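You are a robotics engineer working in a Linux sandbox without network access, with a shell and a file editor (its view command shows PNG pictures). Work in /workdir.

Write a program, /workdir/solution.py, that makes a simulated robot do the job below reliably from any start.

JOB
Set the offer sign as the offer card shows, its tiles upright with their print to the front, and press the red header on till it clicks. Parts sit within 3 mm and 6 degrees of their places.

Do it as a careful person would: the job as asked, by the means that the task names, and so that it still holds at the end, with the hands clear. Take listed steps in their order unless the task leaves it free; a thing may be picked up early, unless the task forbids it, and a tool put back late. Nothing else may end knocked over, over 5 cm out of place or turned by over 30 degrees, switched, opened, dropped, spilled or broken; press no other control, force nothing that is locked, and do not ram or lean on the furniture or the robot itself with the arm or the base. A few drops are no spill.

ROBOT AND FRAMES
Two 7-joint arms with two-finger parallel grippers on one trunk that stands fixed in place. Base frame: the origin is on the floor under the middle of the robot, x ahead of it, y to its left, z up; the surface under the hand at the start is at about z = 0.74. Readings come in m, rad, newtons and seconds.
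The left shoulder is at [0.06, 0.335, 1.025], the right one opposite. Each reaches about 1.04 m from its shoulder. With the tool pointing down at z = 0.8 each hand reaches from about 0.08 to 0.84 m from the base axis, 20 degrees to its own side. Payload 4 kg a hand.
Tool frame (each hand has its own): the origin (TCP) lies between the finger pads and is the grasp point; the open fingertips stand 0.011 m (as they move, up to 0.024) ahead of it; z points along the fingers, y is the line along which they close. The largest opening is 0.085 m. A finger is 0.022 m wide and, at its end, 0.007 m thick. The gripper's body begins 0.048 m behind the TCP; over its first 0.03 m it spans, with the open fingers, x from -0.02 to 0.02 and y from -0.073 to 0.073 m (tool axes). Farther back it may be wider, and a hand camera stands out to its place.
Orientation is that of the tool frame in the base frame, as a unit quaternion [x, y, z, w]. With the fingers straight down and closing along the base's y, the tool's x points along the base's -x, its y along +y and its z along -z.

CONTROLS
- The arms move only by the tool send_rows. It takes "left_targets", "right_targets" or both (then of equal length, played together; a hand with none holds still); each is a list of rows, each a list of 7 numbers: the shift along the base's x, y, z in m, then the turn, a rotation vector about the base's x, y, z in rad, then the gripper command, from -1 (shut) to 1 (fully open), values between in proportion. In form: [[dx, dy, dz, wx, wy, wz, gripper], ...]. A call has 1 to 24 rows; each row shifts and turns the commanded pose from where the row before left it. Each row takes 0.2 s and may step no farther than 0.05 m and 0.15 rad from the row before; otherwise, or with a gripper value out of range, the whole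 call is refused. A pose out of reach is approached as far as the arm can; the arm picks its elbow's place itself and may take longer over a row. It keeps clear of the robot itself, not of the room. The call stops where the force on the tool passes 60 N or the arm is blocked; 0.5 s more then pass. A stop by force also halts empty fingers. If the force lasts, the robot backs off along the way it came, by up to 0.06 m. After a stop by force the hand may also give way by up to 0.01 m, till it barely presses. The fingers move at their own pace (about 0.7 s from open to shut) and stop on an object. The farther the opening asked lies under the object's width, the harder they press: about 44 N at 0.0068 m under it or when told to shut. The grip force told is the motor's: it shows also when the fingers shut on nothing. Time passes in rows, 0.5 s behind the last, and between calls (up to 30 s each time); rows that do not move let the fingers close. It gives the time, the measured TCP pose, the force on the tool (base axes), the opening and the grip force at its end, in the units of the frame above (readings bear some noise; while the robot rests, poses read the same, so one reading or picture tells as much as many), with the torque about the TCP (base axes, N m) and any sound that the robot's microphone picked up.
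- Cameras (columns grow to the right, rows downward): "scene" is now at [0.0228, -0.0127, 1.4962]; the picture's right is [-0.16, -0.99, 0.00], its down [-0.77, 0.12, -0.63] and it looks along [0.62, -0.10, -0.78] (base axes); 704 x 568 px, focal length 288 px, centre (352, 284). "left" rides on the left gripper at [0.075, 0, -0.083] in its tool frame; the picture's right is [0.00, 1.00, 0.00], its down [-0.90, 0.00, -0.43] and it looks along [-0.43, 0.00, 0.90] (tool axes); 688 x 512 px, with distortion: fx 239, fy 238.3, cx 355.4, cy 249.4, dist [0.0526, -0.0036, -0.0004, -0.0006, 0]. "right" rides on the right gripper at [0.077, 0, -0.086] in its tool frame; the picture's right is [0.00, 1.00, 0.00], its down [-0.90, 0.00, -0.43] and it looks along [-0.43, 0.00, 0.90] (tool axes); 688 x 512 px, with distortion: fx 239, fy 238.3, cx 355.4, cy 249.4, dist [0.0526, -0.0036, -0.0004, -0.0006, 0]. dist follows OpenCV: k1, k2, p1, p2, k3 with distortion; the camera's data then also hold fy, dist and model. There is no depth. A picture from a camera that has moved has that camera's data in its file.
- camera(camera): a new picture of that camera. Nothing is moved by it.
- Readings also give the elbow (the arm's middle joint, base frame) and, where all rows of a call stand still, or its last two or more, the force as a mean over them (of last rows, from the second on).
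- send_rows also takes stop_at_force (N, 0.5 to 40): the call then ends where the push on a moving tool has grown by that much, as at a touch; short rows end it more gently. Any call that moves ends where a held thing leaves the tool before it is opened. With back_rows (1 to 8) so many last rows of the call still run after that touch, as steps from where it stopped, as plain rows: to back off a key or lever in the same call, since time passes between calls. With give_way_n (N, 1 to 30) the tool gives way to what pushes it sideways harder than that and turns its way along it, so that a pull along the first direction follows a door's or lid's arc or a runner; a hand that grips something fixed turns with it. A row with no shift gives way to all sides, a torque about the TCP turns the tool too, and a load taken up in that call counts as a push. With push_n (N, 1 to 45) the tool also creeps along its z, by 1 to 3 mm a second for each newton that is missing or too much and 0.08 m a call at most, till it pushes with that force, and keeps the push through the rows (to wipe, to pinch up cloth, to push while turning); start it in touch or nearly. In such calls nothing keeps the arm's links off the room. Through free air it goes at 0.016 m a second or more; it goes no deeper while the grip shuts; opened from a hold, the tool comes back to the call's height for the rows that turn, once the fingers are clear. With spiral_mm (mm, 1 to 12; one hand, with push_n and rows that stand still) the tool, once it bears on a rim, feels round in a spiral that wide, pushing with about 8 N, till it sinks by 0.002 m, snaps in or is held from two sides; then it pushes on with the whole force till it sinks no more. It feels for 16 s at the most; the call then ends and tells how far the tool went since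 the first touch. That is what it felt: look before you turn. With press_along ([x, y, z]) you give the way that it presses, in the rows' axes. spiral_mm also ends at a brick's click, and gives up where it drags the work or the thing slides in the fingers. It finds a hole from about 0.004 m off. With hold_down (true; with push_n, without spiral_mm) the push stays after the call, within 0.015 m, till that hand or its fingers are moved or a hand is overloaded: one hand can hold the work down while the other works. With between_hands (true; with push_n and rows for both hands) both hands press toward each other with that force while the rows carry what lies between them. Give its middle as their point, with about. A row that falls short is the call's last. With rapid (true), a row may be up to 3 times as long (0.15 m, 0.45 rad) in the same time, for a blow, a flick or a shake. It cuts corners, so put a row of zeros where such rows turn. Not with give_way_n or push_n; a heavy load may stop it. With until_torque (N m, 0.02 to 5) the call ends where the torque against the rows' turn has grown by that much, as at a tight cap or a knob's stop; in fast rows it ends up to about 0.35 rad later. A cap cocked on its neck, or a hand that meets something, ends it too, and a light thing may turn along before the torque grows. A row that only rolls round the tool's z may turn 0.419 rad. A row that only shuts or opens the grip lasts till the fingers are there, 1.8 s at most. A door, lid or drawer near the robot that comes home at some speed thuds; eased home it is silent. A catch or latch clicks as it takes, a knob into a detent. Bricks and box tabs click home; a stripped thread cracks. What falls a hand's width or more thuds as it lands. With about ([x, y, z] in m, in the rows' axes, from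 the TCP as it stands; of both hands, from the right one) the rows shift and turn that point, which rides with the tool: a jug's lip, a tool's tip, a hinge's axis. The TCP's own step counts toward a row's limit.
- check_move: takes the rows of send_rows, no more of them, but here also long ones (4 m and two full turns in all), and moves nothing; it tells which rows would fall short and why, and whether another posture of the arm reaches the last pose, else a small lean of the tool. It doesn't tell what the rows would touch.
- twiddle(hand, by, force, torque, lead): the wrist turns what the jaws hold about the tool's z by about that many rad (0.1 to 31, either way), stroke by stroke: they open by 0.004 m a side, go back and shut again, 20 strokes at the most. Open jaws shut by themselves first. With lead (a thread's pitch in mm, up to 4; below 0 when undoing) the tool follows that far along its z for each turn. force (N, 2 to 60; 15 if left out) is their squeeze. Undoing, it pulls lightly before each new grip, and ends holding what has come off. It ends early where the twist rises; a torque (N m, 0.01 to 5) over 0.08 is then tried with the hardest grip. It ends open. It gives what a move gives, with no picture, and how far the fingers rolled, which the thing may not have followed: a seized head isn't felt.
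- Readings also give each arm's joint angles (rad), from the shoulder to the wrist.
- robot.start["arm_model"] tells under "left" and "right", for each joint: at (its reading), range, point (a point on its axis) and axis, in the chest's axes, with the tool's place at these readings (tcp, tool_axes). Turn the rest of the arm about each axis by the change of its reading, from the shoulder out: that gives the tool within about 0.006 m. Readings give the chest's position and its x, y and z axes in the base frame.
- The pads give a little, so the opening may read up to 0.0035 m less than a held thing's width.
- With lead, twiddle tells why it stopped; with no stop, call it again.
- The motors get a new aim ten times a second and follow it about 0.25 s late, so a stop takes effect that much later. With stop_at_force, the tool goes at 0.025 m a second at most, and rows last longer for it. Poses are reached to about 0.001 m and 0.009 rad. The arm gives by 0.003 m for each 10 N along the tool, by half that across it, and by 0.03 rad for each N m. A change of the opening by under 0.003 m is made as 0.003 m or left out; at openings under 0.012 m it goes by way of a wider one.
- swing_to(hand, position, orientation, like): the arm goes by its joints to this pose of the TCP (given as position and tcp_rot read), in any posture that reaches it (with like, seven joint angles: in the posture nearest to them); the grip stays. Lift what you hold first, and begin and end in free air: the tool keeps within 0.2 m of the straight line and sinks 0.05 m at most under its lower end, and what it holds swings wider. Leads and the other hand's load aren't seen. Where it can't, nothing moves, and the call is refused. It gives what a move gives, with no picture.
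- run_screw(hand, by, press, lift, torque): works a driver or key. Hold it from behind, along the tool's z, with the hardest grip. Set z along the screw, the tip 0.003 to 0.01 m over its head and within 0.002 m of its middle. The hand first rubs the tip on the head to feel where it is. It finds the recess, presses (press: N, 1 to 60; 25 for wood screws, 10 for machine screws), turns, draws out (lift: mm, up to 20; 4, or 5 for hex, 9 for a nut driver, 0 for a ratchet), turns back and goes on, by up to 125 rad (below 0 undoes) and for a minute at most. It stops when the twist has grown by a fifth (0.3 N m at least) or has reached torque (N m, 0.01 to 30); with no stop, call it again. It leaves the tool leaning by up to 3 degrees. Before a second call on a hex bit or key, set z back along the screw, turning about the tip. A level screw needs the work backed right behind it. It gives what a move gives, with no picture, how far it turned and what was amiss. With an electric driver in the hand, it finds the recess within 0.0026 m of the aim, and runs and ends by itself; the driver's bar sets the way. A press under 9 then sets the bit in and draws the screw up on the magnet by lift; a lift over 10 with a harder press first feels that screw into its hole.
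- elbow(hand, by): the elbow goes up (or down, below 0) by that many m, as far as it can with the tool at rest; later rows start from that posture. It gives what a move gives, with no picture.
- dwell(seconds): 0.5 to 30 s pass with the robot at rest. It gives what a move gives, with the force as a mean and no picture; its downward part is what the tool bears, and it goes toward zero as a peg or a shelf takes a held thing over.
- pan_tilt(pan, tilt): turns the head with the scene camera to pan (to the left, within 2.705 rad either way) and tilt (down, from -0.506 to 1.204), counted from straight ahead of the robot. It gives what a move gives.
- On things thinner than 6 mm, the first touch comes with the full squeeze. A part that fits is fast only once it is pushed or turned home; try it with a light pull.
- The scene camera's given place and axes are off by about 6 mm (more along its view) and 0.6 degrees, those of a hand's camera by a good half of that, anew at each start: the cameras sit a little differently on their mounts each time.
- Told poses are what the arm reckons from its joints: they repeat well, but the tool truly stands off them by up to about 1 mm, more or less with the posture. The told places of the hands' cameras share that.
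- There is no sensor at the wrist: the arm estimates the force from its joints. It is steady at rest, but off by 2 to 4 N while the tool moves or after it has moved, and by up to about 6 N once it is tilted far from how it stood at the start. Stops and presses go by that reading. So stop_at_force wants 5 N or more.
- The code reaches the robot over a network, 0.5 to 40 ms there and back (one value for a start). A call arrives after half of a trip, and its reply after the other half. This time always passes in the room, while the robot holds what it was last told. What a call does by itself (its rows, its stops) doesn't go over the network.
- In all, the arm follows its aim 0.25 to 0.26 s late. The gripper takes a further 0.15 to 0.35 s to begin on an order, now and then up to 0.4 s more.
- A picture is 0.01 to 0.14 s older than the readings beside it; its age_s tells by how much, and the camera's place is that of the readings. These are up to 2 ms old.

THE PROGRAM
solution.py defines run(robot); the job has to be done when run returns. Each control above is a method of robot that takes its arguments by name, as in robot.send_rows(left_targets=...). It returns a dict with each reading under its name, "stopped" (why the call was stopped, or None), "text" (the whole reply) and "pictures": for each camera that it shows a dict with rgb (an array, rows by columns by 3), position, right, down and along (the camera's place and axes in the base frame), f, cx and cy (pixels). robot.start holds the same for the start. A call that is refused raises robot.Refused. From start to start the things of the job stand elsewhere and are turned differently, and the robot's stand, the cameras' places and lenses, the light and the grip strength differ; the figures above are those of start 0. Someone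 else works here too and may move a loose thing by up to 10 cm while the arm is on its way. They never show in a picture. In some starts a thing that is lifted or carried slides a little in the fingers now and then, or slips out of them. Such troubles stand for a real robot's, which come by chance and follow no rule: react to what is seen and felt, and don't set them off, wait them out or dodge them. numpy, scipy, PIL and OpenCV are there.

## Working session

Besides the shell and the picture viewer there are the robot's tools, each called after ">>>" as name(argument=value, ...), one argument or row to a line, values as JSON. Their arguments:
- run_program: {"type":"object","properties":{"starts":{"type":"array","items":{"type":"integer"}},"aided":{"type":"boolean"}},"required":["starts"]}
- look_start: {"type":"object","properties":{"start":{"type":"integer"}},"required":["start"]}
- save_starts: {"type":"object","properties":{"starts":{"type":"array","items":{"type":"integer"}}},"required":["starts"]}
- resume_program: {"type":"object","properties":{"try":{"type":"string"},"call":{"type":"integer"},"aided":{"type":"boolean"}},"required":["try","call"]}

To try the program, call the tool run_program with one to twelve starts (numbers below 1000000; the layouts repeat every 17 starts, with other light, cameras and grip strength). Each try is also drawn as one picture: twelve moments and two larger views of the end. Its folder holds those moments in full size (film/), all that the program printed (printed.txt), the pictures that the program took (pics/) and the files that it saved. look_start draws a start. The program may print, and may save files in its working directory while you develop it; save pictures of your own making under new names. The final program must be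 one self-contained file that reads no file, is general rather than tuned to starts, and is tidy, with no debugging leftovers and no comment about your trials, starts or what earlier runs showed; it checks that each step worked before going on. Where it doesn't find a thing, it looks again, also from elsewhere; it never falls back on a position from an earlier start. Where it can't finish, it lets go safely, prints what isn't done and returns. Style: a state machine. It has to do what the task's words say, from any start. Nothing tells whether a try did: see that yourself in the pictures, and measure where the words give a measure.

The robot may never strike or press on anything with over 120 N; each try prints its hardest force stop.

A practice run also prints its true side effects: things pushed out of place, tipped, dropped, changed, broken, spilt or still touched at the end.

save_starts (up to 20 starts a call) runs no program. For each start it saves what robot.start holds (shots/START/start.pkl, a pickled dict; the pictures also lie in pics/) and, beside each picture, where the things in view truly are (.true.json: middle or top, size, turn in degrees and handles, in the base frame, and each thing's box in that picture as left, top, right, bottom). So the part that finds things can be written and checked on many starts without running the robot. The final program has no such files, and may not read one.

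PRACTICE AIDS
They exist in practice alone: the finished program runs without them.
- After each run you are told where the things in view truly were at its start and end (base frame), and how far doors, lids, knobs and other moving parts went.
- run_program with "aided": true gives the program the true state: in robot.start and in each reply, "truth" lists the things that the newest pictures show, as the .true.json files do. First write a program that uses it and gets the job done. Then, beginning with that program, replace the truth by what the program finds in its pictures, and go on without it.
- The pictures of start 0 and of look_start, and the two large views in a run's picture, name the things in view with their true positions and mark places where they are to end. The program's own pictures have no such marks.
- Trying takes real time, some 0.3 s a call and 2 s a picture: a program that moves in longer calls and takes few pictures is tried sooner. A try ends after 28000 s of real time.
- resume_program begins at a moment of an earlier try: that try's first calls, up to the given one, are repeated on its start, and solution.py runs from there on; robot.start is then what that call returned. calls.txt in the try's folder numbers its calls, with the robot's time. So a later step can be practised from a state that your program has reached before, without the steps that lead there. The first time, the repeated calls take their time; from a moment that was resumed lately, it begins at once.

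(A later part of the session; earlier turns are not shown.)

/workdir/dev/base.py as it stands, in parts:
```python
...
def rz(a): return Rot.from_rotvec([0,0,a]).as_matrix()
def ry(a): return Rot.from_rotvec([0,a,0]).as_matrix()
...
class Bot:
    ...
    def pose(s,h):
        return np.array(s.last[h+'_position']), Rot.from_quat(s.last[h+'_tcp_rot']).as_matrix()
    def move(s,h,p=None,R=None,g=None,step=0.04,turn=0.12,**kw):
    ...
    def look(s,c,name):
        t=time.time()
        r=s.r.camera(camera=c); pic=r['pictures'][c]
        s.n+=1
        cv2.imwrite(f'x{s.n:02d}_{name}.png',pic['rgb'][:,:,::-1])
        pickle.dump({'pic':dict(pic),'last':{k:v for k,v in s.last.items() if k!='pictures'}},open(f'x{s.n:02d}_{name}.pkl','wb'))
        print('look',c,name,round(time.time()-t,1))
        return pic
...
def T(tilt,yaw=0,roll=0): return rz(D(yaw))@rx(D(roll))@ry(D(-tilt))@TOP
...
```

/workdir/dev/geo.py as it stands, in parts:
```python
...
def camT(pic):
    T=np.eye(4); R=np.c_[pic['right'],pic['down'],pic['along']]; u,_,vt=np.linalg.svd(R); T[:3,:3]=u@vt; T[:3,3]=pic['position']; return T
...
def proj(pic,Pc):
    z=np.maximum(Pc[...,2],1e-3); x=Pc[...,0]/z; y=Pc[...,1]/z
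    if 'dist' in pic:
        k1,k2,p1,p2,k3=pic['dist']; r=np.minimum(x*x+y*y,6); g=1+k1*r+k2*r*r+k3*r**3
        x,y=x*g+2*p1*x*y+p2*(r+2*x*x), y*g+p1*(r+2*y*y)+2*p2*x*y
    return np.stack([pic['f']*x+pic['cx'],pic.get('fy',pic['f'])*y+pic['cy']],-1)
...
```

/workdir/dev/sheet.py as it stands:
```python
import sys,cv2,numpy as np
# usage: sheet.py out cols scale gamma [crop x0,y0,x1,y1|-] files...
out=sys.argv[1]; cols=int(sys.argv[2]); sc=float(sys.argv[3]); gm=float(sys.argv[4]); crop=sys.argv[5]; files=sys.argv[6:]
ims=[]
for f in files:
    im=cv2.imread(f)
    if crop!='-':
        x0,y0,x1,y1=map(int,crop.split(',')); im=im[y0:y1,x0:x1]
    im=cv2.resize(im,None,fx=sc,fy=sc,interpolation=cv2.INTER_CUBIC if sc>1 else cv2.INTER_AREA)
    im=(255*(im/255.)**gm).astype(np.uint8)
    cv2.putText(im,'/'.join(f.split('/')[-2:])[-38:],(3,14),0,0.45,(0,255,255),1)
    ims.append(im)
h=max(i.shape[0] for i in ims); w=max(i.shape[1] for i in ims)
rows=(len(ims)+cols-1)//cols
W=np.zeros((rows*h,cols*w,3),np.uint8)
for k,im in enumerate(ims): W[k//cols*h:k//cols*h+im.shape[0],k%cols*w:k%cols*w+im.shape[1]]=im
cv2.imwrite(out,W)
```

View /workdir/pics/a.png

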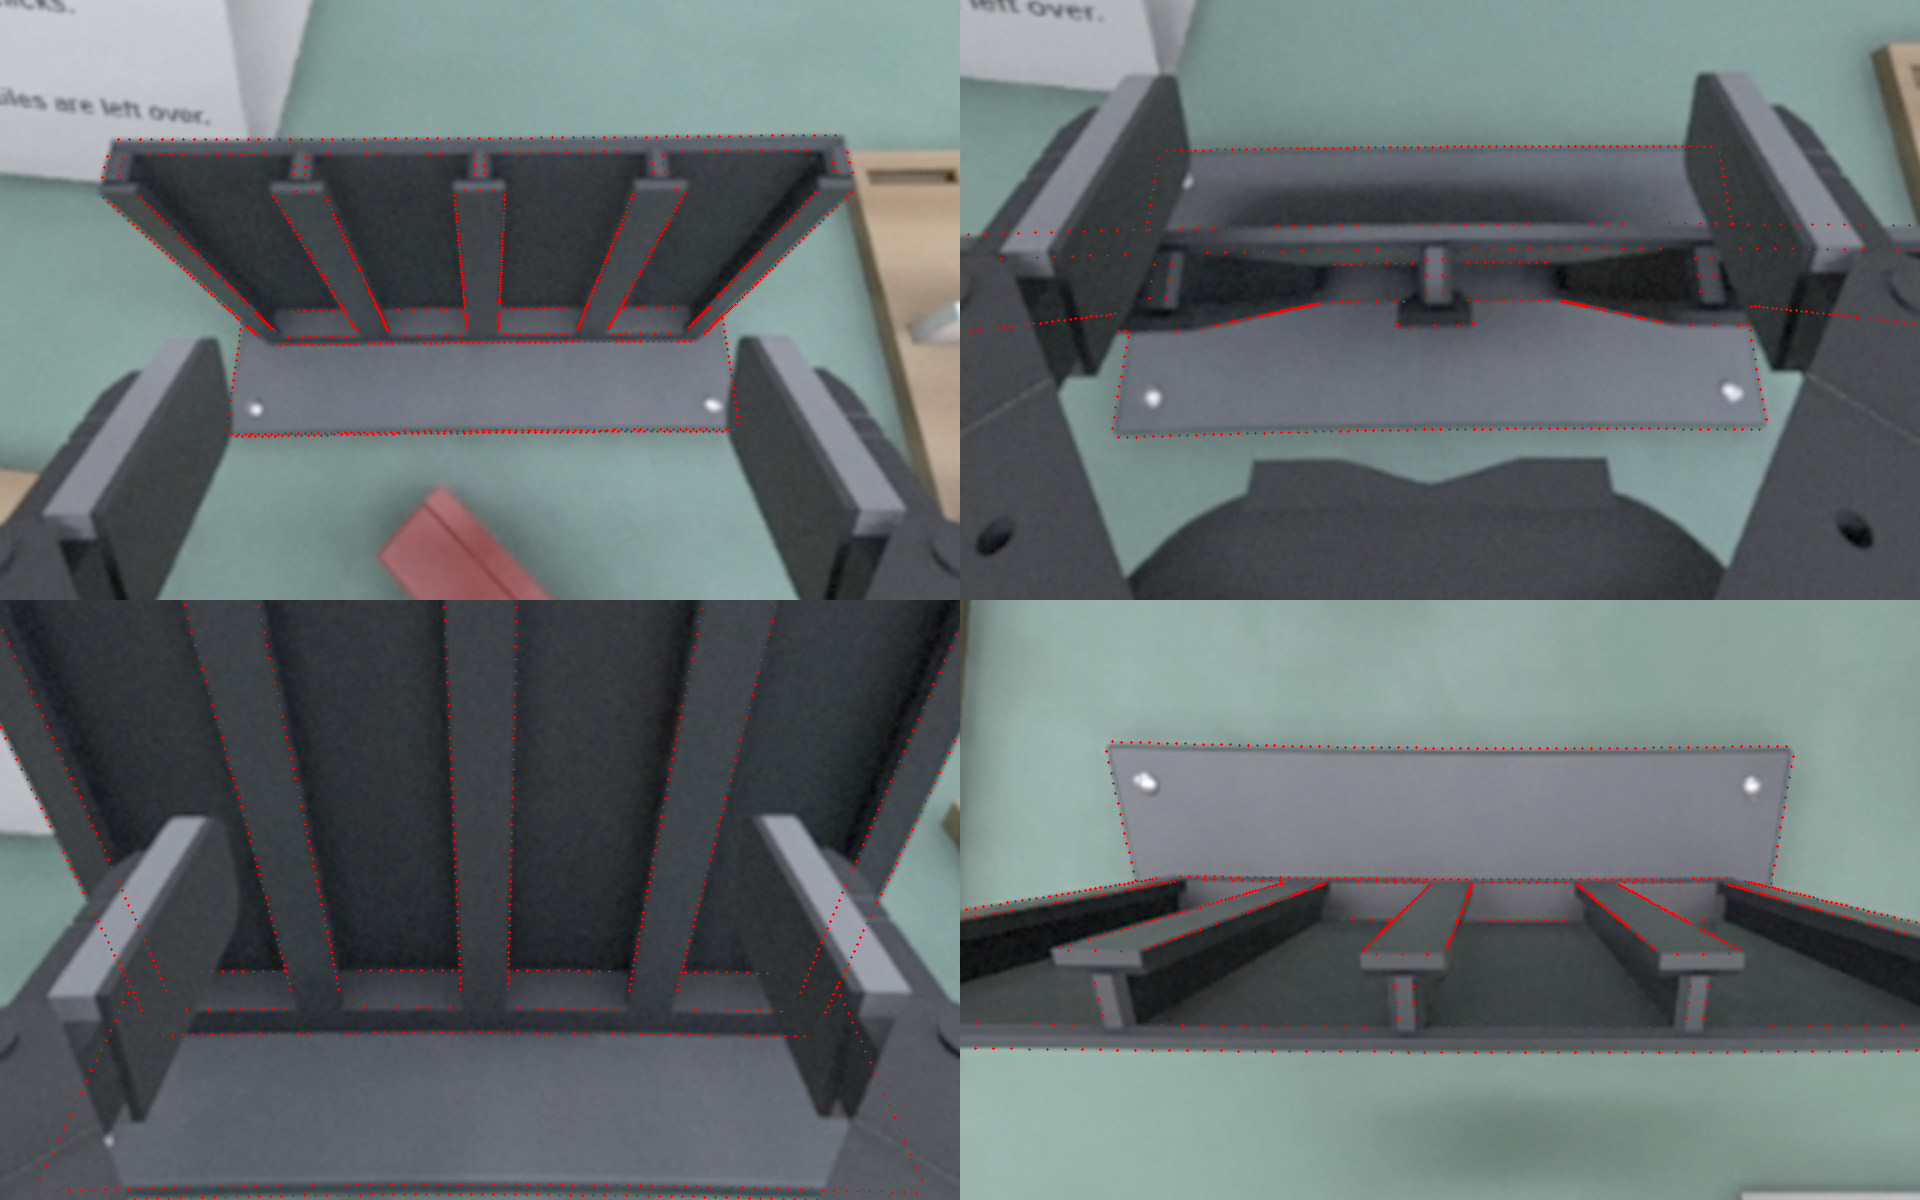

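```bash
cd /workdir; cat > dev/fr_all.py <<'EOF'
import sys; sys.path.insert(0,'dev')
from geo import *
from scipy.optimize import minimize
rng=np.random.default_rng(0)
def pts():
    ins=[];out=[]
    for y in np.linspace(-.1,.1,11):
        ins+=[(.005,y,.172),(-.046,y*1.15,.005)]; out+=[(.016,y,.178),(-.056,y*1.15,0)]
    for s in (-1,1):
        for z in np.linspace(.1,.17,5): ins.append((0,s*.101,z)); out.append((0,s*.111,z))
        for x in np.linspace(-.045,0,4): ins.append((x,s*.115,.005)); out.append((x,s*.125,.005))
    return np.array(ins),np.array(out)
I,O=pts()
for i in range(17):
    s=pickle.load(open(f'shots/{i}/start.pkl','rb')); pic=s['pictures']['scene']; C=np.linalg.inv(camT(pic))
    g=np.log(cv2.GaussianBlur(pic['rgb'][:,:,1].astype(np.float32),(0,0),1)+20)
    def sc(X):
        c,sn=np.cos(X[:,2:3]),np.sin(X[:,2:3]); v=[]
        for P in (I,O):
            W=np.stack([X[:,:1]+c*P[:,0]-sn*P[:,1],X[:,1:2]+sn*P[:,0]+c*P[:,1],.74+P[:,2]+0*c],-1)
            uv=proj(pic,W@C[:3,:3].T+C[:3,3]); v.append(ndimage.map_coordinates(g,[uv[...,1],uv[...,0]],order=1))
        return np.clip(v[1]-v[0],-.5,.5).mean(1)
    X=np.stack(np.meshgrid(np.arange(.6,.86,.005),np.arange(-.2,.15,.006),np.arange(-.25,.26,.05)),-1).reshape(-1,3)
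    x=X[np.argmax(sc(X))]; X=x+rng.uniform(-1,1,(5000,3))*[.005,.006,.05]; v=sc(X); x=X[np.argmax(v)]
    n=np.array([np.cos(x[2]),np.sin(x[2])])
    print(i,x[:2].round(3),round(np.degrees(x[2]),1),round(v.max(),2),'plane dist L,R',[round(float((x[:2]-[.06,y])@n),3) for y in(.335,-.335)])
EOF
python3 dev/fr_all.py
cat > dev/kin.py <<'EOF'
SHOULDER={'left':np.array([.06,.33,1.025]),'right':np.array([.06,-.33,1.025])}
SIGNS={'left':np.array([-1,1,1,1,1,1,1]),'right':np.array([1,1,-1,1,-1,1,-1])}
L1,L2,L3=.4208,.3144,.3095
def fk(h,q):
    a=np.array(q)*SIGNS[h]; R=rz(a[0])@ry(a[1]); e=SHOULDER[h]+L1*R[:,2]; R=R@rz(a[2])@ry(a[3]); w=e+L2*R[:,2]; R=R@rz(a[4])@ry(a[5])@rz(a[6])
    return w+L3*R[:,2],R,e,w
EOF
python3 - <<'EOF'
import pickle
exec(open('dev/base.py').read()); exec(open('dev/kin.py').read())
np.set_printoptions(precision=3,suppress=True)
for i in (0,5,6):
    s=pickle.load(open(f'shots/{i}/start.pkl','rb'))
    for h in ('left','right'):
        p,R,e,w=fk(h,s[h+'_joint angles']); print(p-s[h+'_position'],e-s[h+'_elbow'],Rot.from_matrix(R.T@Rot.from_quat(s[h+'_tcp_rot']).as_matrix()).as_rotvec())
EOF
```

```text
0 [ 0.669 -0.102] -0.9 0.43 plane dist L,R [0.616, 0.605]
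1 [ 0.662 -0.038] -0.6 0.46 plane dist L,R [0.606, 0.598]
2 [ 0.722 -0.056] 0.7 0.43 plane dist L,R [0.658, 0.666]
3 [ 0.69  -0.072] -1.3 0.46 plane dist L,R [0.639, 0.623]
4 [ 0.668 -0.015] 0.7 0.48 plane dist L,R [0.603, 0.612]
5 [ 0.787 -0.061] -0.6 0.47 plane dist L,R [0.731, 0.724]
6 [0.684 0.057] -1.0 0.44 plane dist L,R [0.629, 0.617]
7 [0.736 0.005] 0.0 0.46 plane dist L,R [0.675, 0.676]
8 [ 0.679 -0.059] 0.9 0.47 plane dist L,R [0.613, 0.623]
9 [ 0.723 -0.107] 1.0 0.38 plane dist L,R [0.655, 0.667]
10 [ 0.666 -0.061] -0.1 0.48 plane dist L,R [0.606, 0.605]
11 [ 0.681 -0.06 ] 0.7 0.46 plane dist L,R [0.616, 0.624]
12 [0.731 0.039] 0.2 0.47 plane dist L,R [0.671, 0.673]
13 [ 0.663 -0.006] -1.0 0.43 plane dist L,R [0.609, 0.597]
14 [ 0.673 -0.048] -1.5 0.37 plane dist L,R [0.623, 0.605]
15 [ 0.702 -0.011] 0.2 0.45 plane dist L,R [0.641, 0.643]
16 [ 0.679 -0.058] 0.6 0.49 plane dist L,R [0.614, 0.622]
[ 0.005  0.    -0.001] [ 0.002 -0.005 -0.   ] [0.001 0.001 3.141]
[ 0.014  0.002 -0.004] [ 0.01   0.006 -0.002] [-0.002 -0.003 -3.141]
[ 0.009 -0.002 -0.002] [ 0.004 -0.007 -0.001] [-0.003  0.001  3.14 ]
[-0.001 -0.017 -0.004] [-0.005 -0.012 -0.001] [-0.002 -0.002  3.141]
[ 0.     0.012 -0.006] [-0.004  0.01  -0.003] [ 0.003 -0.001  3.141]
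[ 0.001 -0.001 -0.   ] [-0.003  0.004 -0.   ] [-0.    -0.    -3.142]
```

```bash
cd /workdir; cat > dev/kin.py <<'EOF'
SHOULDER={'left':np.array([.06,.33,1.025]),'right':np.array([.06,-.33,1.025])}
SIGNS={'left':np.array([-1,1,1,1,1,1,1]),'right':np.array([1,1,-1,1,-1,1,-1])}
LIM=np.array([3.05,2.2,3.05,2.53,3.05,2.04,3.05])
L1,L2,L3=.4208,.3144,.3095
def fk(h,q):
    a=np.array(q)*SIGNS[h]; R=rz(a[0])@ry(a[1]); e=SHOULDER[h]+L1*R[:,2]; R=R@rz(a[2])@ry(a[3]); w=e+L2*R[:,2]; R=R@rz(a[4])@ry(a[5])@rz(a[6]+math.pi)
    return w+L3*R[:,2],R,e,w
def ik(h,p,R):
    w=np.array(p)-L3*R[:,2]; v=w-SHOULDER[h]; d=np.linalg.norm(v)
    if not .25<d<.73: return None
    v/=d; up=np.array([0,0,1.])-v*v[2]; up/=np.linalg.norm(up); side=np.cross(up,v)
    a=(L1**2-L2**2+d*d)/(2*d); r=math.sqrt(L1**2-a*a); best=None
    for sw in np.radians(np.arange(-50,51,5)):
        e=SHOULDER[h]+a*v+r*(math.cos(sw)*up+math.sin(sw)*side); u=(e-SHOULDER[h])/L1; f=(w-e)/L2
        q1,q2=math.atan2(u[1],u[0]),math.acos(u[2]); M=rz(q1)@ry(q2); g=M.T@f
        q3,q4=math.atan2(g[1],g[0]),math.acos(g[2]); M=M@rz(q3)@ry(q4); N=M.T@R@rz(math.pi)
        for s in (1,-1):
            q5=math.atan2(s*N[1,2],s*N[0,2]); q6=s*math.acos(np.clip(N[2,2],-1,1)); q7=math.atan2(s*N[2,1],-s*N[2,0])
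            q=np.array([q1,q2,q3,q4,q5,q6,q7])
            c=sw**2+8*max(0,.45-abs(q6))+.03*(q5**2+q7**2)+10*np.maximum(0,np.abs(q)-LIM+.3)[[0,1,2,4,5,6]].sum()+(30*max(0,e[1]-.38) if h=='left' else 0)
            if best is None or c<best[0]: best=(c,q*SIGNS[h])
    return best[1]
def swing(b,h,p,R):
    q=ik(h,p,R); t=time.time(); t0=b.last['time']; q0=np.array(b.last[h+'_joint angles'])
    low=min(fk(h,q0+(q-q0)*k)[0][2] for k in np.linspace(0,1,12))
    try: b.last=b.r.swing_to(hand=h,position=[float(x) for x in p],orientation=[float(x) for x in Rot.from_matrix(R).as_quat()],like=[float(x) for x in q])
    except b.r.Refused as e: print('REFUSED',e); return
    p1,R1=b.pose(h)
    print('swing',h,np.round(p,3),'err',np.round((p1-p)*1000,1),round(float(np.linalg.norm(Rot.from_matrix(R@R1.T).as_rotvec())),4),'like',np.round(q,2),'got',b.last[h+'_joint angles'],'low',round(low,3),b.last['stopped'],'dt',round(b.last['time']-t0,1),round(time.time()-t,1))
EOF
cat > dev/e3.py <<'EOF'
def G(w): return w/.0425-1
def run(robot):
    b=Bot(robot)
    th={t['name']:t for t in robot.start['truth']}
    F=np.array([.6707,-.1098,.915])
    swing(b,'left',[.48,.3,1.1],T(25)); swing(b,'right',[.48,-.4,1.1],T(25))
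    print(b.last['text'])
    b.look('scene','scene'); b.look('left','over_left'); b.look('right','over_right')
    for h,name,col in (('right','rupee tile',0),('left','figure seven tile',1),('right','figure nine tile',2),('left','stroke tile',3),('right','letter o tile',0),('left','letter n tile',1),('left','letter l tile',2),('right','letter y tile',3),('left','letter d tile',0),('right','letter i tile',1),('right','letter p tile',2),('left','letter s tile',3)):
        t=th[name]; yaw=t['yaw']+90; tilt=20 if t['centre'][0]<.56 else 32
        R=T(tilt,yaw); g=np.array(t['centre'])+[0,0,.017]-R@[0,0,.01]
        swing(b,h,g+[0,0,.07],R); b.move(h,g+[0,0,.05],R,g=G(.06)); b.look(h,'hover_'+h)
        b.move(h,g,R,step=.015); b.look(h,'at_'+h)
        b.move(h,g=-1); print(b.last[h+'_grip_force'])
        b.move(h,g+[0,0,.03],R,step=.01); b.move(h,g+[0,0,.2],R); b.look(h,'held_'+h)
        R=T(tilt,0); s=F+[0,(1.5-col)*.0513,.04]-R@[0,0,.01]
        swing(b,h,s+[0,0,.04],R); b.move(h,s+[0,0,.008],R); b.move(h,s+[0,0,.008],R); b.look(h,'above_'+h)
        r=b.move(h,s-[0,0,.02],R,step=.005,stop_at_force=8); b.look(h,'in_'+h)
        b.move(h,g=G(.058)); print([l for l in b.last['text'].split('\n') if 'sound' in l or 'hear' in l or 'micro' in l], [k for k in b.last if 'left' not in k and 'right' not in k])
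        b.move(h,s+[0,0,.03],R)
        swing(b,h,[.55,.2 if h=='left' else -.35,1.02],T(40,-25 if h=='left' else 25)); b.look(h,'check_'+h)
    b.look('scene','scene')
EOF
cat dev/base.py dev/kin.py dev/e3.py > solution.py
```

```text
(no output)
```

>>> run_program(
  starts=[0],
  aided=true,
)

```text
start 0: the program ran to its end; ended at 365 s after 234 calls; force stops 0; side effects: none; picture: runs/005_start0/film.png
truly, at the start (base frame, m): letter n tile middle [0.535, 0.218, 0.769], turned -65.0 degrees; figure seven tile middle [0.565, 0.155, 0.769], turned -65.0 degrees; letter s tile middle [0.595, 0.092, 0.769], turned -65.0 degrees; stroke tile middle [0.612, 0.255, 0.769], turned -65.0 degrees; letter d tile middle [0.672, 0.128, 0.769], turned -65.0 degrees; letter l tile middle [0.688, 0.291, 0.769], turned -65.0 degrees; letter p tile middle [0.557, -0.287, 0.769], turned -114.0 degrees; letter y tile middle [0.528, -0.351, 0.769], turned -114.0 degrees; rupee tile middle [0.499, -0.414, 0.769], turned -114.0 degrees; letter i tile middle [0.634, -0.322, 0.769], turned -114.0 degrees; figure nine tile middle [0.605, -0.386, 0.769], turned -114.0 degrees; letter o tile middle [0.576, -0.449, 0.769], turned -114.0 degrees; red sign header middle [0.505, -0.072, 0.759], turned -63.0 degrees; figure six tile middle [0.642, 0.192, 0.769], turned -65.0 degrees; tile stand middle [0.642, 0.192, 0.748], turned -65.0 degrees; tile stand middle [0.605, -0.386, 0.748], turned -114.0 degrees
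truly, at the end (base frame, m): letter n tile middle [0.67, -0.084, 0.831], turned -90.0 degrees; figure seven tile middle [0.67, -0.084, 0.785], turned -90.0 degrees; letter s tile middle [0.67, -0.186, 0.877], turned -90.0 degrees; stroke tile middle [0.67, -0.186, 0.785], turned -90.0 degrees; letter d tile middle [0.67, -0.033, 0.877], turned -90.0 degrees; letter l tile middle [0.67, -0.136, 0.831], turned -90.0 degrees; letter p tile middle [0.67, -0.135, 0.877], turned -90.0 degrees; letter y tile middle [0.67, -0.186, 0.831], turned -91.0 degrees; rupee tile middle [0.671, -0.033, 0.785], turned -90.0 degrees; letter i tile middle [0.67, -0.084, 0.877], turned -90.0 degrees; figure nine tile middle [0.67, -0.135, 0.785], turned -89.0 degrees; letter o tile middle [0.67, -0.033, 0.831], turned -90.0 degrees; red sign header middle [0.505, -0.072, 0.759], turned -63.0 degrees; figure six tile middle [0.642, 0.192, 0.769], turned -65.0 degrees; tile stand middle [0.605, -0.386, 0.748], turned -114.0 degrees; tile stand middle [0.642, 0.192, 0.748], turned -64.0 degrees
0.995 ] ang 0.0038 F [1.6, -0.3, -0.6] gap 0.0576 None [] t 327.9 0.5
swing right [ 0.55 -0.35  1.02] err [ 0.   0.  -0.1] 0.0056 like [-0.67  0.18 -0.4   2.02 -0.78  0.54  1.33] got [-0.668, 0.194, -0.396, 2.012, -0.787, 0.543, 1.335] low 0.993 None dt 5.8 4.0
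look right check_right 0.8
swing left [0.59  0.09  0.864] err [-0.4 -0.5  0.5] 0.0067 like [ 0.77  0.7   0.13  1.66  0.72  0.65 -1.66] got [0.778, 0.693, 0.155, 1.66, 0.688, 0.651, -1.628] low 0.864 None dt 8.8 5.9
move left [0.5902 0.0898 0.8445] -> [0.5902 0.0902 0.8436] ang 0.007 F [-0.2, 2.0, 2.7] gap 0.0608 None [] t 343.7 0.8
look left hover_left 0.6
move left [0.5902 0.0898 0.7945] -> [0.5906 0.0896 0.7949] ang 0.006 F [1.0, 0.8, 4.5] gap 0.0608 None [] t 345.1 1.0
look left at_left 0.6
move left [0.5906 0.0896 0.7949] -> [0.5907 0.0897 0.7946] ang 0.0024 F [0.9, 1.1, 4.4] gap 0.0439 None [] t 346.9 1.8
43.5
move left [0.5902 0.0898 0.8245] -> [0.5899 0.0904 0.8249] ang 0.0081 F [0.5, 0.2, 2.8] gap 0.0439 None [] t 348.0 1.2
move left [0.5902 0.0898 0.9945] -> [0.59   0.0893 0.9946] ang 0.0034 F [-0.9, 0.6, 4.0] gap 0.0439 None [] t 349.5 1.6
look left held_left 0.6
swing left [ 0.665 -0.187  1.003] err [ 0.2 -0.2  0.4] 0.0053 like [ 0.86  1.06  0.    0.4   0.43  1.32 -0.89] got [0.855, 1.056, -0.031, 0.407, 0.457, 1.316, -0.902] low 0.996 None dt 3.5 3.7
move left [ 0.6654 -0.1867  0.9715] -> [ 0.665  -0.187   0.9712] ang 0.0022 F [2.3, 1.7, 5.9] gap 0.0439 None [] t 354.1 1.2
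move left [ 0.6654 -0.1867  0.9715] -> [ 0.6655 -0.1865  0.972 ] ang 0.0022 F [0.3, 0.8, 3.0] gap 0.0439 None [] t 354.8 0.7
look left above_left 0.6
move left [ 0.6654 -0.1867  0.9435] -> [ 0.6658 -0.1861  0.9633] ang 0.0048 F [-0.1, 1.7, 4.9] gap 0.0439 stopped in row 5 (left hand): the force on the tool changed by as much as was asked; the commanded pose now lies on the row's line, as far along as the tool got [] t 356.3 1.5
look left in_left 0.7
move left [ 0.6658 -0.1861  0.9633] -> [ 0.6655 -0.1865  0.9617] ang 0.002 F [0.9, 2.2, 3.4] gap 0.0576 None [] t 357.5 1.0
[] ['stopped', 'text', 'time', 'chest position', 'chest axes', 'head pan, tilt', 'truth', 'pictures']
move left [ 0.6654 -0.1867  0.9935] -> [ 0.6652 -0.1867  0.9927] ang 0.0071 F [0.2, 1.8, 1.5] gap 0.0576 None [] t 358.2 0.5
swing left [0.55 0.2  1.02] err [0.5 0.  0.9] 0.0055 like [ 1.02  0.24  1.05  2.06 -1.07  0.51  1.23] got [0.988, 0.187, 0.984, 2.077, -0.976, 0.475, 1.157] low 0.987 None dt 6.7 4.7
look left check_left 0.6
look scene scene 0.5
```

```bash
cd /workdir; grep -c swing runs/005_start0/printed.txt; grep swing runs/005_start0/printed.txt | awk '{print $2,$(NF-1),$(NF-3),$(NF-4)}' | tr '\n' ';'; echo; grep -E "stopped|REFUSED" runs/005_start0/printed.txt | cut -c1-170; grep '^\[' runs/005_start0/printed.txt | cut -c1-200; python3 dev/sheet.py pics/a.png 3 0.95 0.7 - runs/005_start0/x0[1-9]*.png
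```

```text
36
left 7.9 None 1.09;right 6.6 None 1.095;right 5.2 None 0.865;right 4.2 None 0.992;right 6.3 None 0.992;left 6.1 None 0.864;left 3.3 None 0.994;left 6.7 None 0.982;right 3.7 None 0.864;right 5.5 None 0.987;left 9.0 None 0.864;left 4.1 None 0.993;left 6.7 None 0.99;right 3.6 None 0.864;right 5.9 None 0.986;left 7.2 None 0.865;left 4.4 None 0.997;left 6.2 None 0.992;left 8.0 None 0.864;left 2.8 None 0.993;left 6.8 None 0.985;right 8.1 None 0.865;right 2.6 None 0.994;right 5.5 None 0.992;left 8.2 None 0.864;left 1.7 None 0.996;left 6.6 None 0.979;right 9.4 None 0.864;right 2.7 None 0.989;right 6.7 None 0.981;right 7.4 None 0.865;right 2.0 None 0.996;right 5.8 None 0.993;left 8.8 None 0.864;left 3.5 None 0.996;left 6.7 None 0.987;
['heard: thud'] ['stopped', 'text', 'time', 'chest position', 'chest axes', 'head pan, tilt', 'heard', 'truth', 'pictures']
['heard: thud'] ['stopped', 'text', 'time', 'chest position', 'chest axes', 'head pan, tilt', 'heard', 'truth', 'pictures']
REFUSED it found no way there; nothing moved
move right [ 0.6654 -0.1354  0.9435] -> [ 0.6652 -0.135   0.9614] ang 0.0073 F [2.6, -1.6, -0.3] gap 0.0439 stopped in row 5 (right hand): the force on the tool changed b
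['heard: thud'] ['stopped', 'text', 'time', 'chest position', 'chest axes', 'head pan, tilt', 'heard', 'truth', 'pictures']
['heard: thud'] ['stopped', 'text', 'time', 'chest position', 'chest axes', 'head pan, tilt', 'heard', 'truth', 'pictures']
REFUSED it found no way there; nothing moved
move right [ 0.6654 -0.0329  0.9435] -> [ 0.6647 -0.0322  0.963 ] ang 0.0065 F [2.0, -1.2, 1.0] gap 0.0439 stopped in row 4 (right hand): the force on the tool changed by
[] ['stopped', 'text', 'time', 'chest position', 'chest axes', 'head pan, tilt', 'truth', 'pictures']
move left [ 0.6673 -0.0842  0.9444] -> [ 0.6676 -0.0842  0.9631] ang 0.005 F [1.5, -0.3, 2.7] gap 0.0439 stopped in row 4 (left hand): the force on the tool changed by as
[] ['stopped', 'text', 'time', 'chest position', 'chest axes', 'head pan, tilt', 'truth', 'pictures']
move left [ 0.6654 -0.1354  0.9435] -> [ 0.6646 -0.135   0.9633] ang 0.0011 F [0.3, -0.3, 2.5] gap 0.0439 stopped in row 5 (left hand): the force on the tool changed by a
[] ['stopped', 'text', 'time', 'chest position', 'chest axes', 'head pan, tilt', 'truth', 'pictures']
['heard: thud'] ['stopped', 'text', 'time', 'chest position', 'chest axes', 'head pan, tilt', 'heard', 'truth', 'pictures']
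move left [ 0.6654 -0.0329  0.9435] -> [ 0.6654 -0.0328  0.962 ] ang 0.0049 F [1.2, 2.2, 2.2] gap 0.0439 stopped in row 5 (left hand): the force on the tool changed by as
[] ['stopped', 'text', 'time', 'chest position', 'chest axes', 'head pan, tilt', 'truth', 'pictures']
[] ['stopped', 'text', 'time', 'chest position', 'chest axes', 'head pan, tilt', 'truth', 'pictures']
move right [ 0.6673 -0.1354  0.9444] -> [ 0.6664 -0.1358  0.9628] ang 0.0065 F [0.2, -1.7, -1.3] gap 0.0439 stopped in row 5 (right hand): the force on the tool changed b
[] ['stopped', 'text', 'time', 'chest position', 'chest axes', 'head pan, tilt', 'truth', 'pictures']
move left [ 0.6654 -0.1867  0.9435] -> [ 0.6658 -0.1861  0.9633] ang 0.0048 F [-0.1, 1.7, 4.9] gap 0.0439 stopped in row 5 (left hand): the force on the tool changed by a
[] ['stopped', 'text', 'time', 'chest position', 'chest axes', 'head pan, tilt', 'truth', 'pictures']
['heard: thud'] ['stopped', 'text', 'time', 'chest position', 'chest axes', 'head pan, tilt', 'heard', 'truth', 'pictures']
['heard: thud'] ['stopped', 'text', 'time', 'chest position', 'chest axes', 'head pan, tilt', 'heard', 'truth', 'pictures']
['heard: thud'] ['stopped', 'text', 'time', 'chest position', 'chest axes', 'head pan, tilt', 'heard', 'truth', 'pictures']
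['heard: thud'] ['stopped', 'text', 'time', 'chest position', 'chest axes', 'head pan, tilt', 'heard', 'truth', 'pictures']
[] ['stopped', 'text', 'time', 'chest position', 'chest axes', 'head pan, tilt', 'truth', 'pictures']
[] ['stopped', 'text', 'time', 'chest position', 'chest axes', 'head pan, tilt', 'truth', 'pictures']
[] ['stopped', 'text', 'time', 'chest position', 'chest axes', 'head pan, tilt', 'truth', 'pictures']
['heard: thud'] ['stopped', 'text', 'time', 'chest position', 'chest axes', 'head pan, tilt', 'heard', 'truth', 'pictures']
[] ['stopped', 'text', 'time', 'chest position', 'chest axes', 'head pan, tilt', 'truth', 'pictures']
[] ['stopped', 'text', 'time', 'chest position', 'chest axes', 'head pan, tilt', 'truth', 'pictures']
[] ['stopped', 'text', 'time', 'chest position', 'chest axes', 'head pan, tilt', 'truth', 'pictures']
[] ['stopped', 'text', 'time', 'chest position', 'chest axes', 'head pan, tilt', 'truth', 'pictures']
```

View /workdir/pics/a.png

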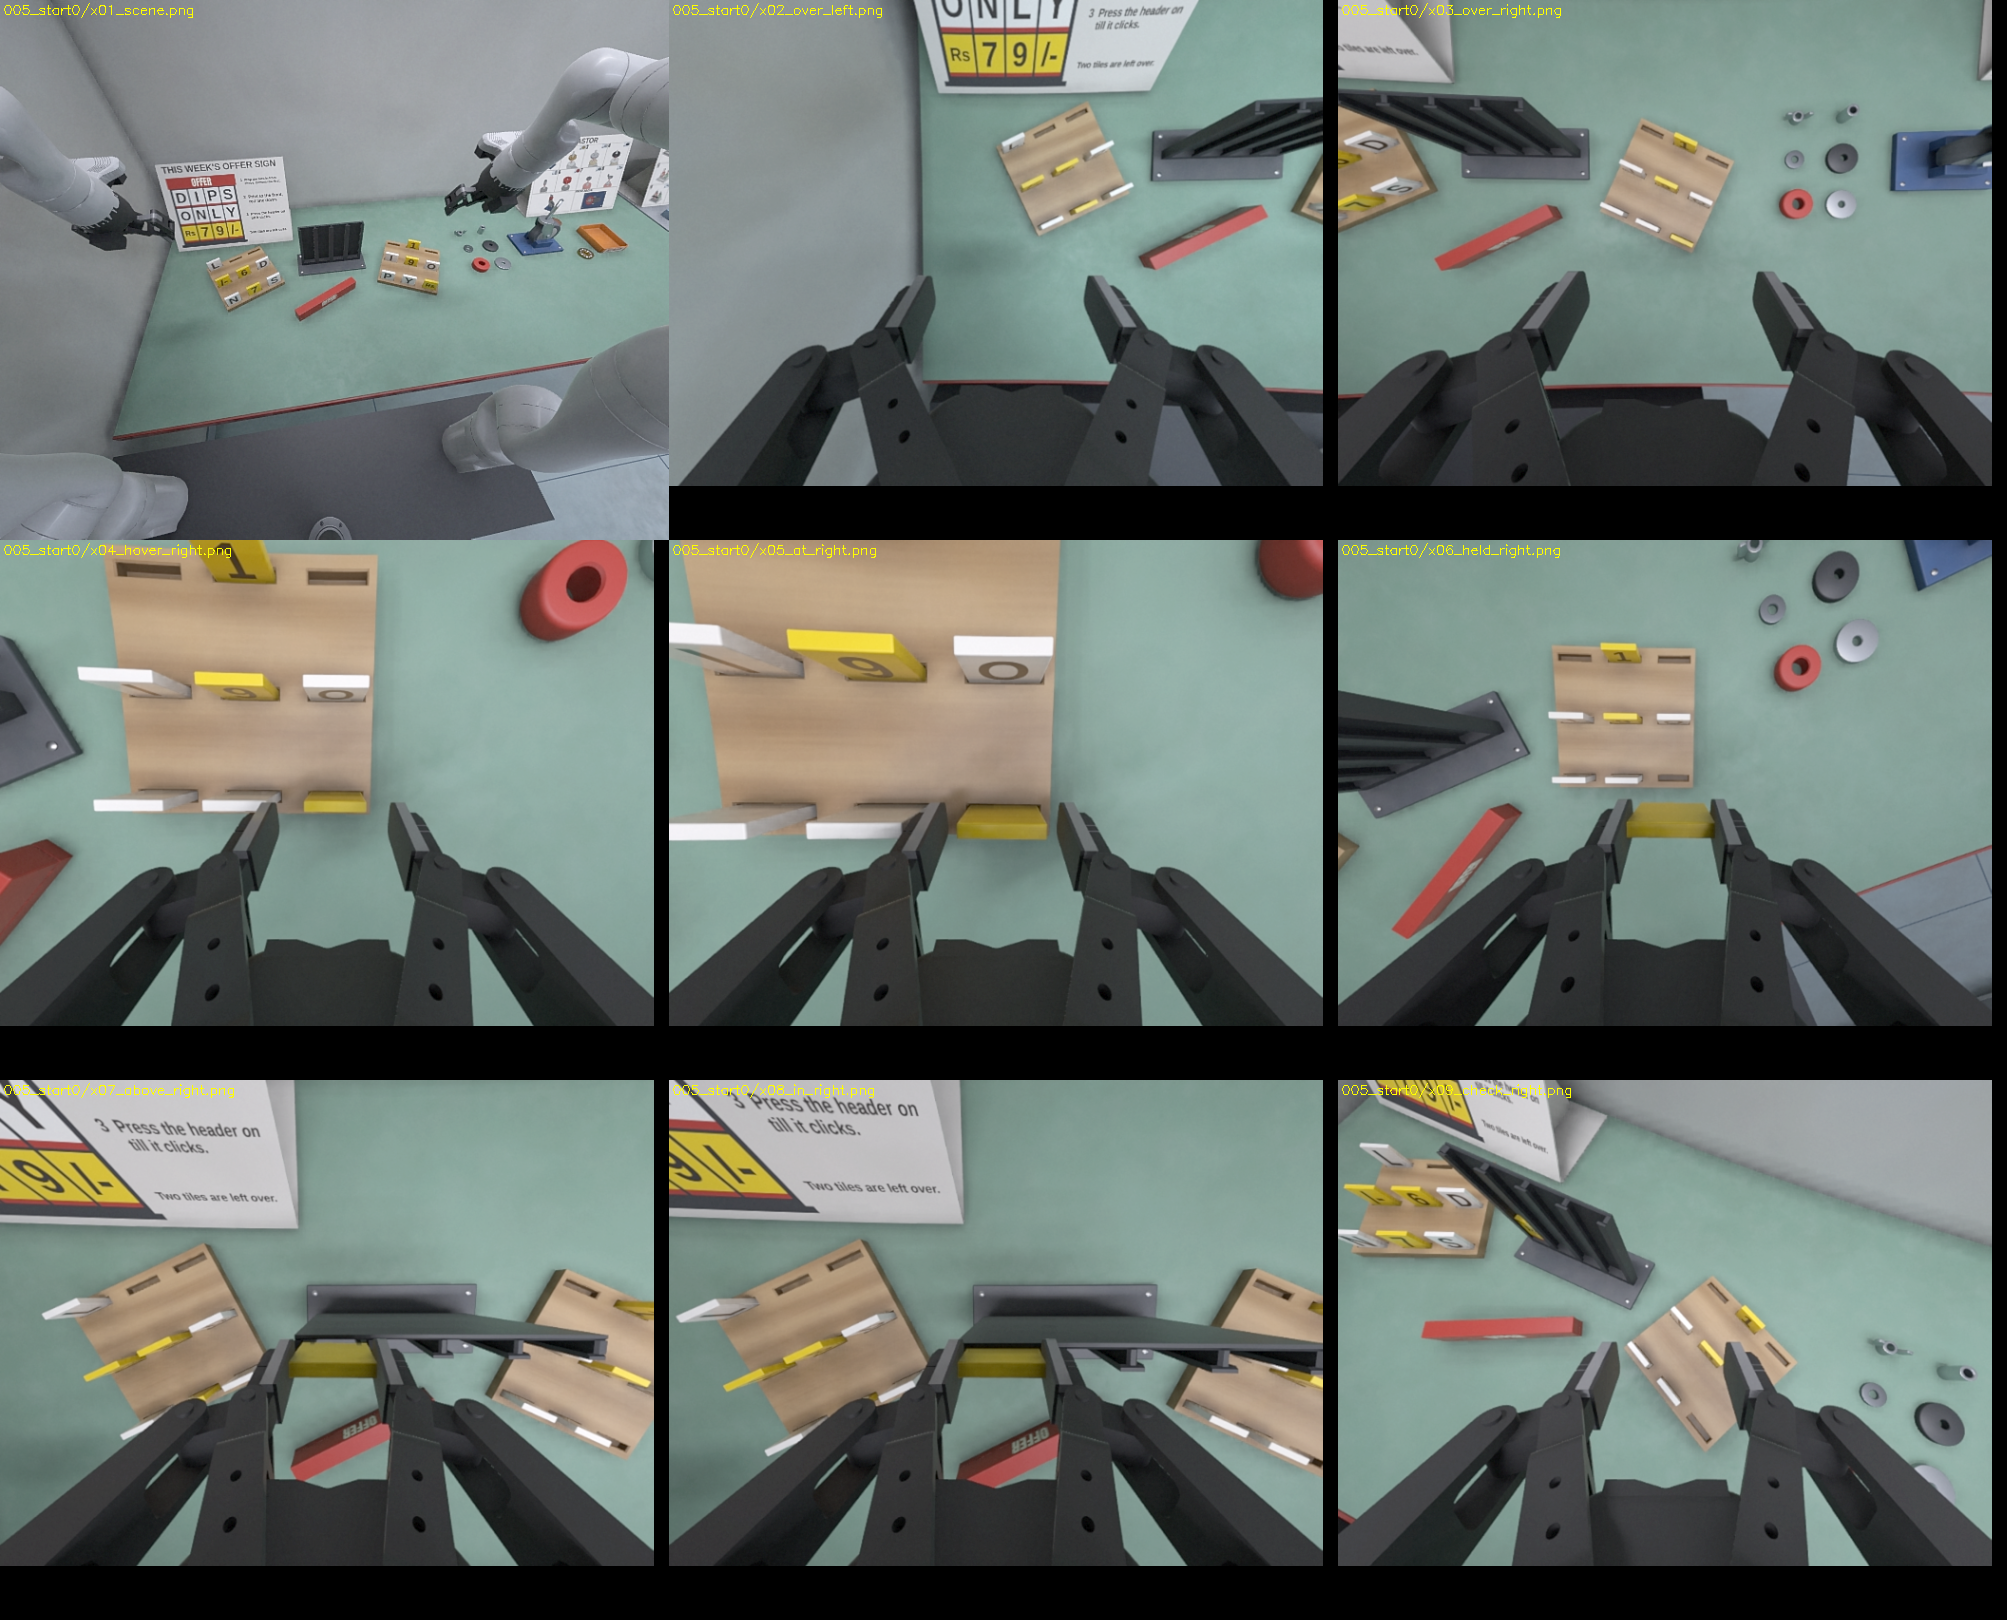

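```bash
cd /workdir; python3 - <<'EOF'
import cv2,numpy as np
im=cv2.imread('runs/005_start0/x03_over_right.png')[262:512,0:400]
im=(255*(im/255.)**.6).astype(np.uint8); im=cv2.resize(im,None,fx=4,fy=4,interpolation=cv2.INTER_CUBIC)
for x in range(0,400,20): cv2.line(im,(x*4+2,0),(x*4+2,12),(0,0,255),1); cv2.putText(im,str(x),(x*4+3,24),0,.45,(0,0,255),1)
for y in range(280,512,20): cv2.line(im,(0,(y-262)*4+2),(12,(y-262)*4+2),(0,0,255),1); cv2.putText(im,str(y),(14,(y-262)*4+6),0,.45,(0,0,255),1)
cv2.imwrite('pics/a.png',im)
EOF
python3 dev/sheet.py pics/b.png 4 2 0.8 235,215,475,365 runs/005_start0/x*above*.png
```

```text
(no output)
```

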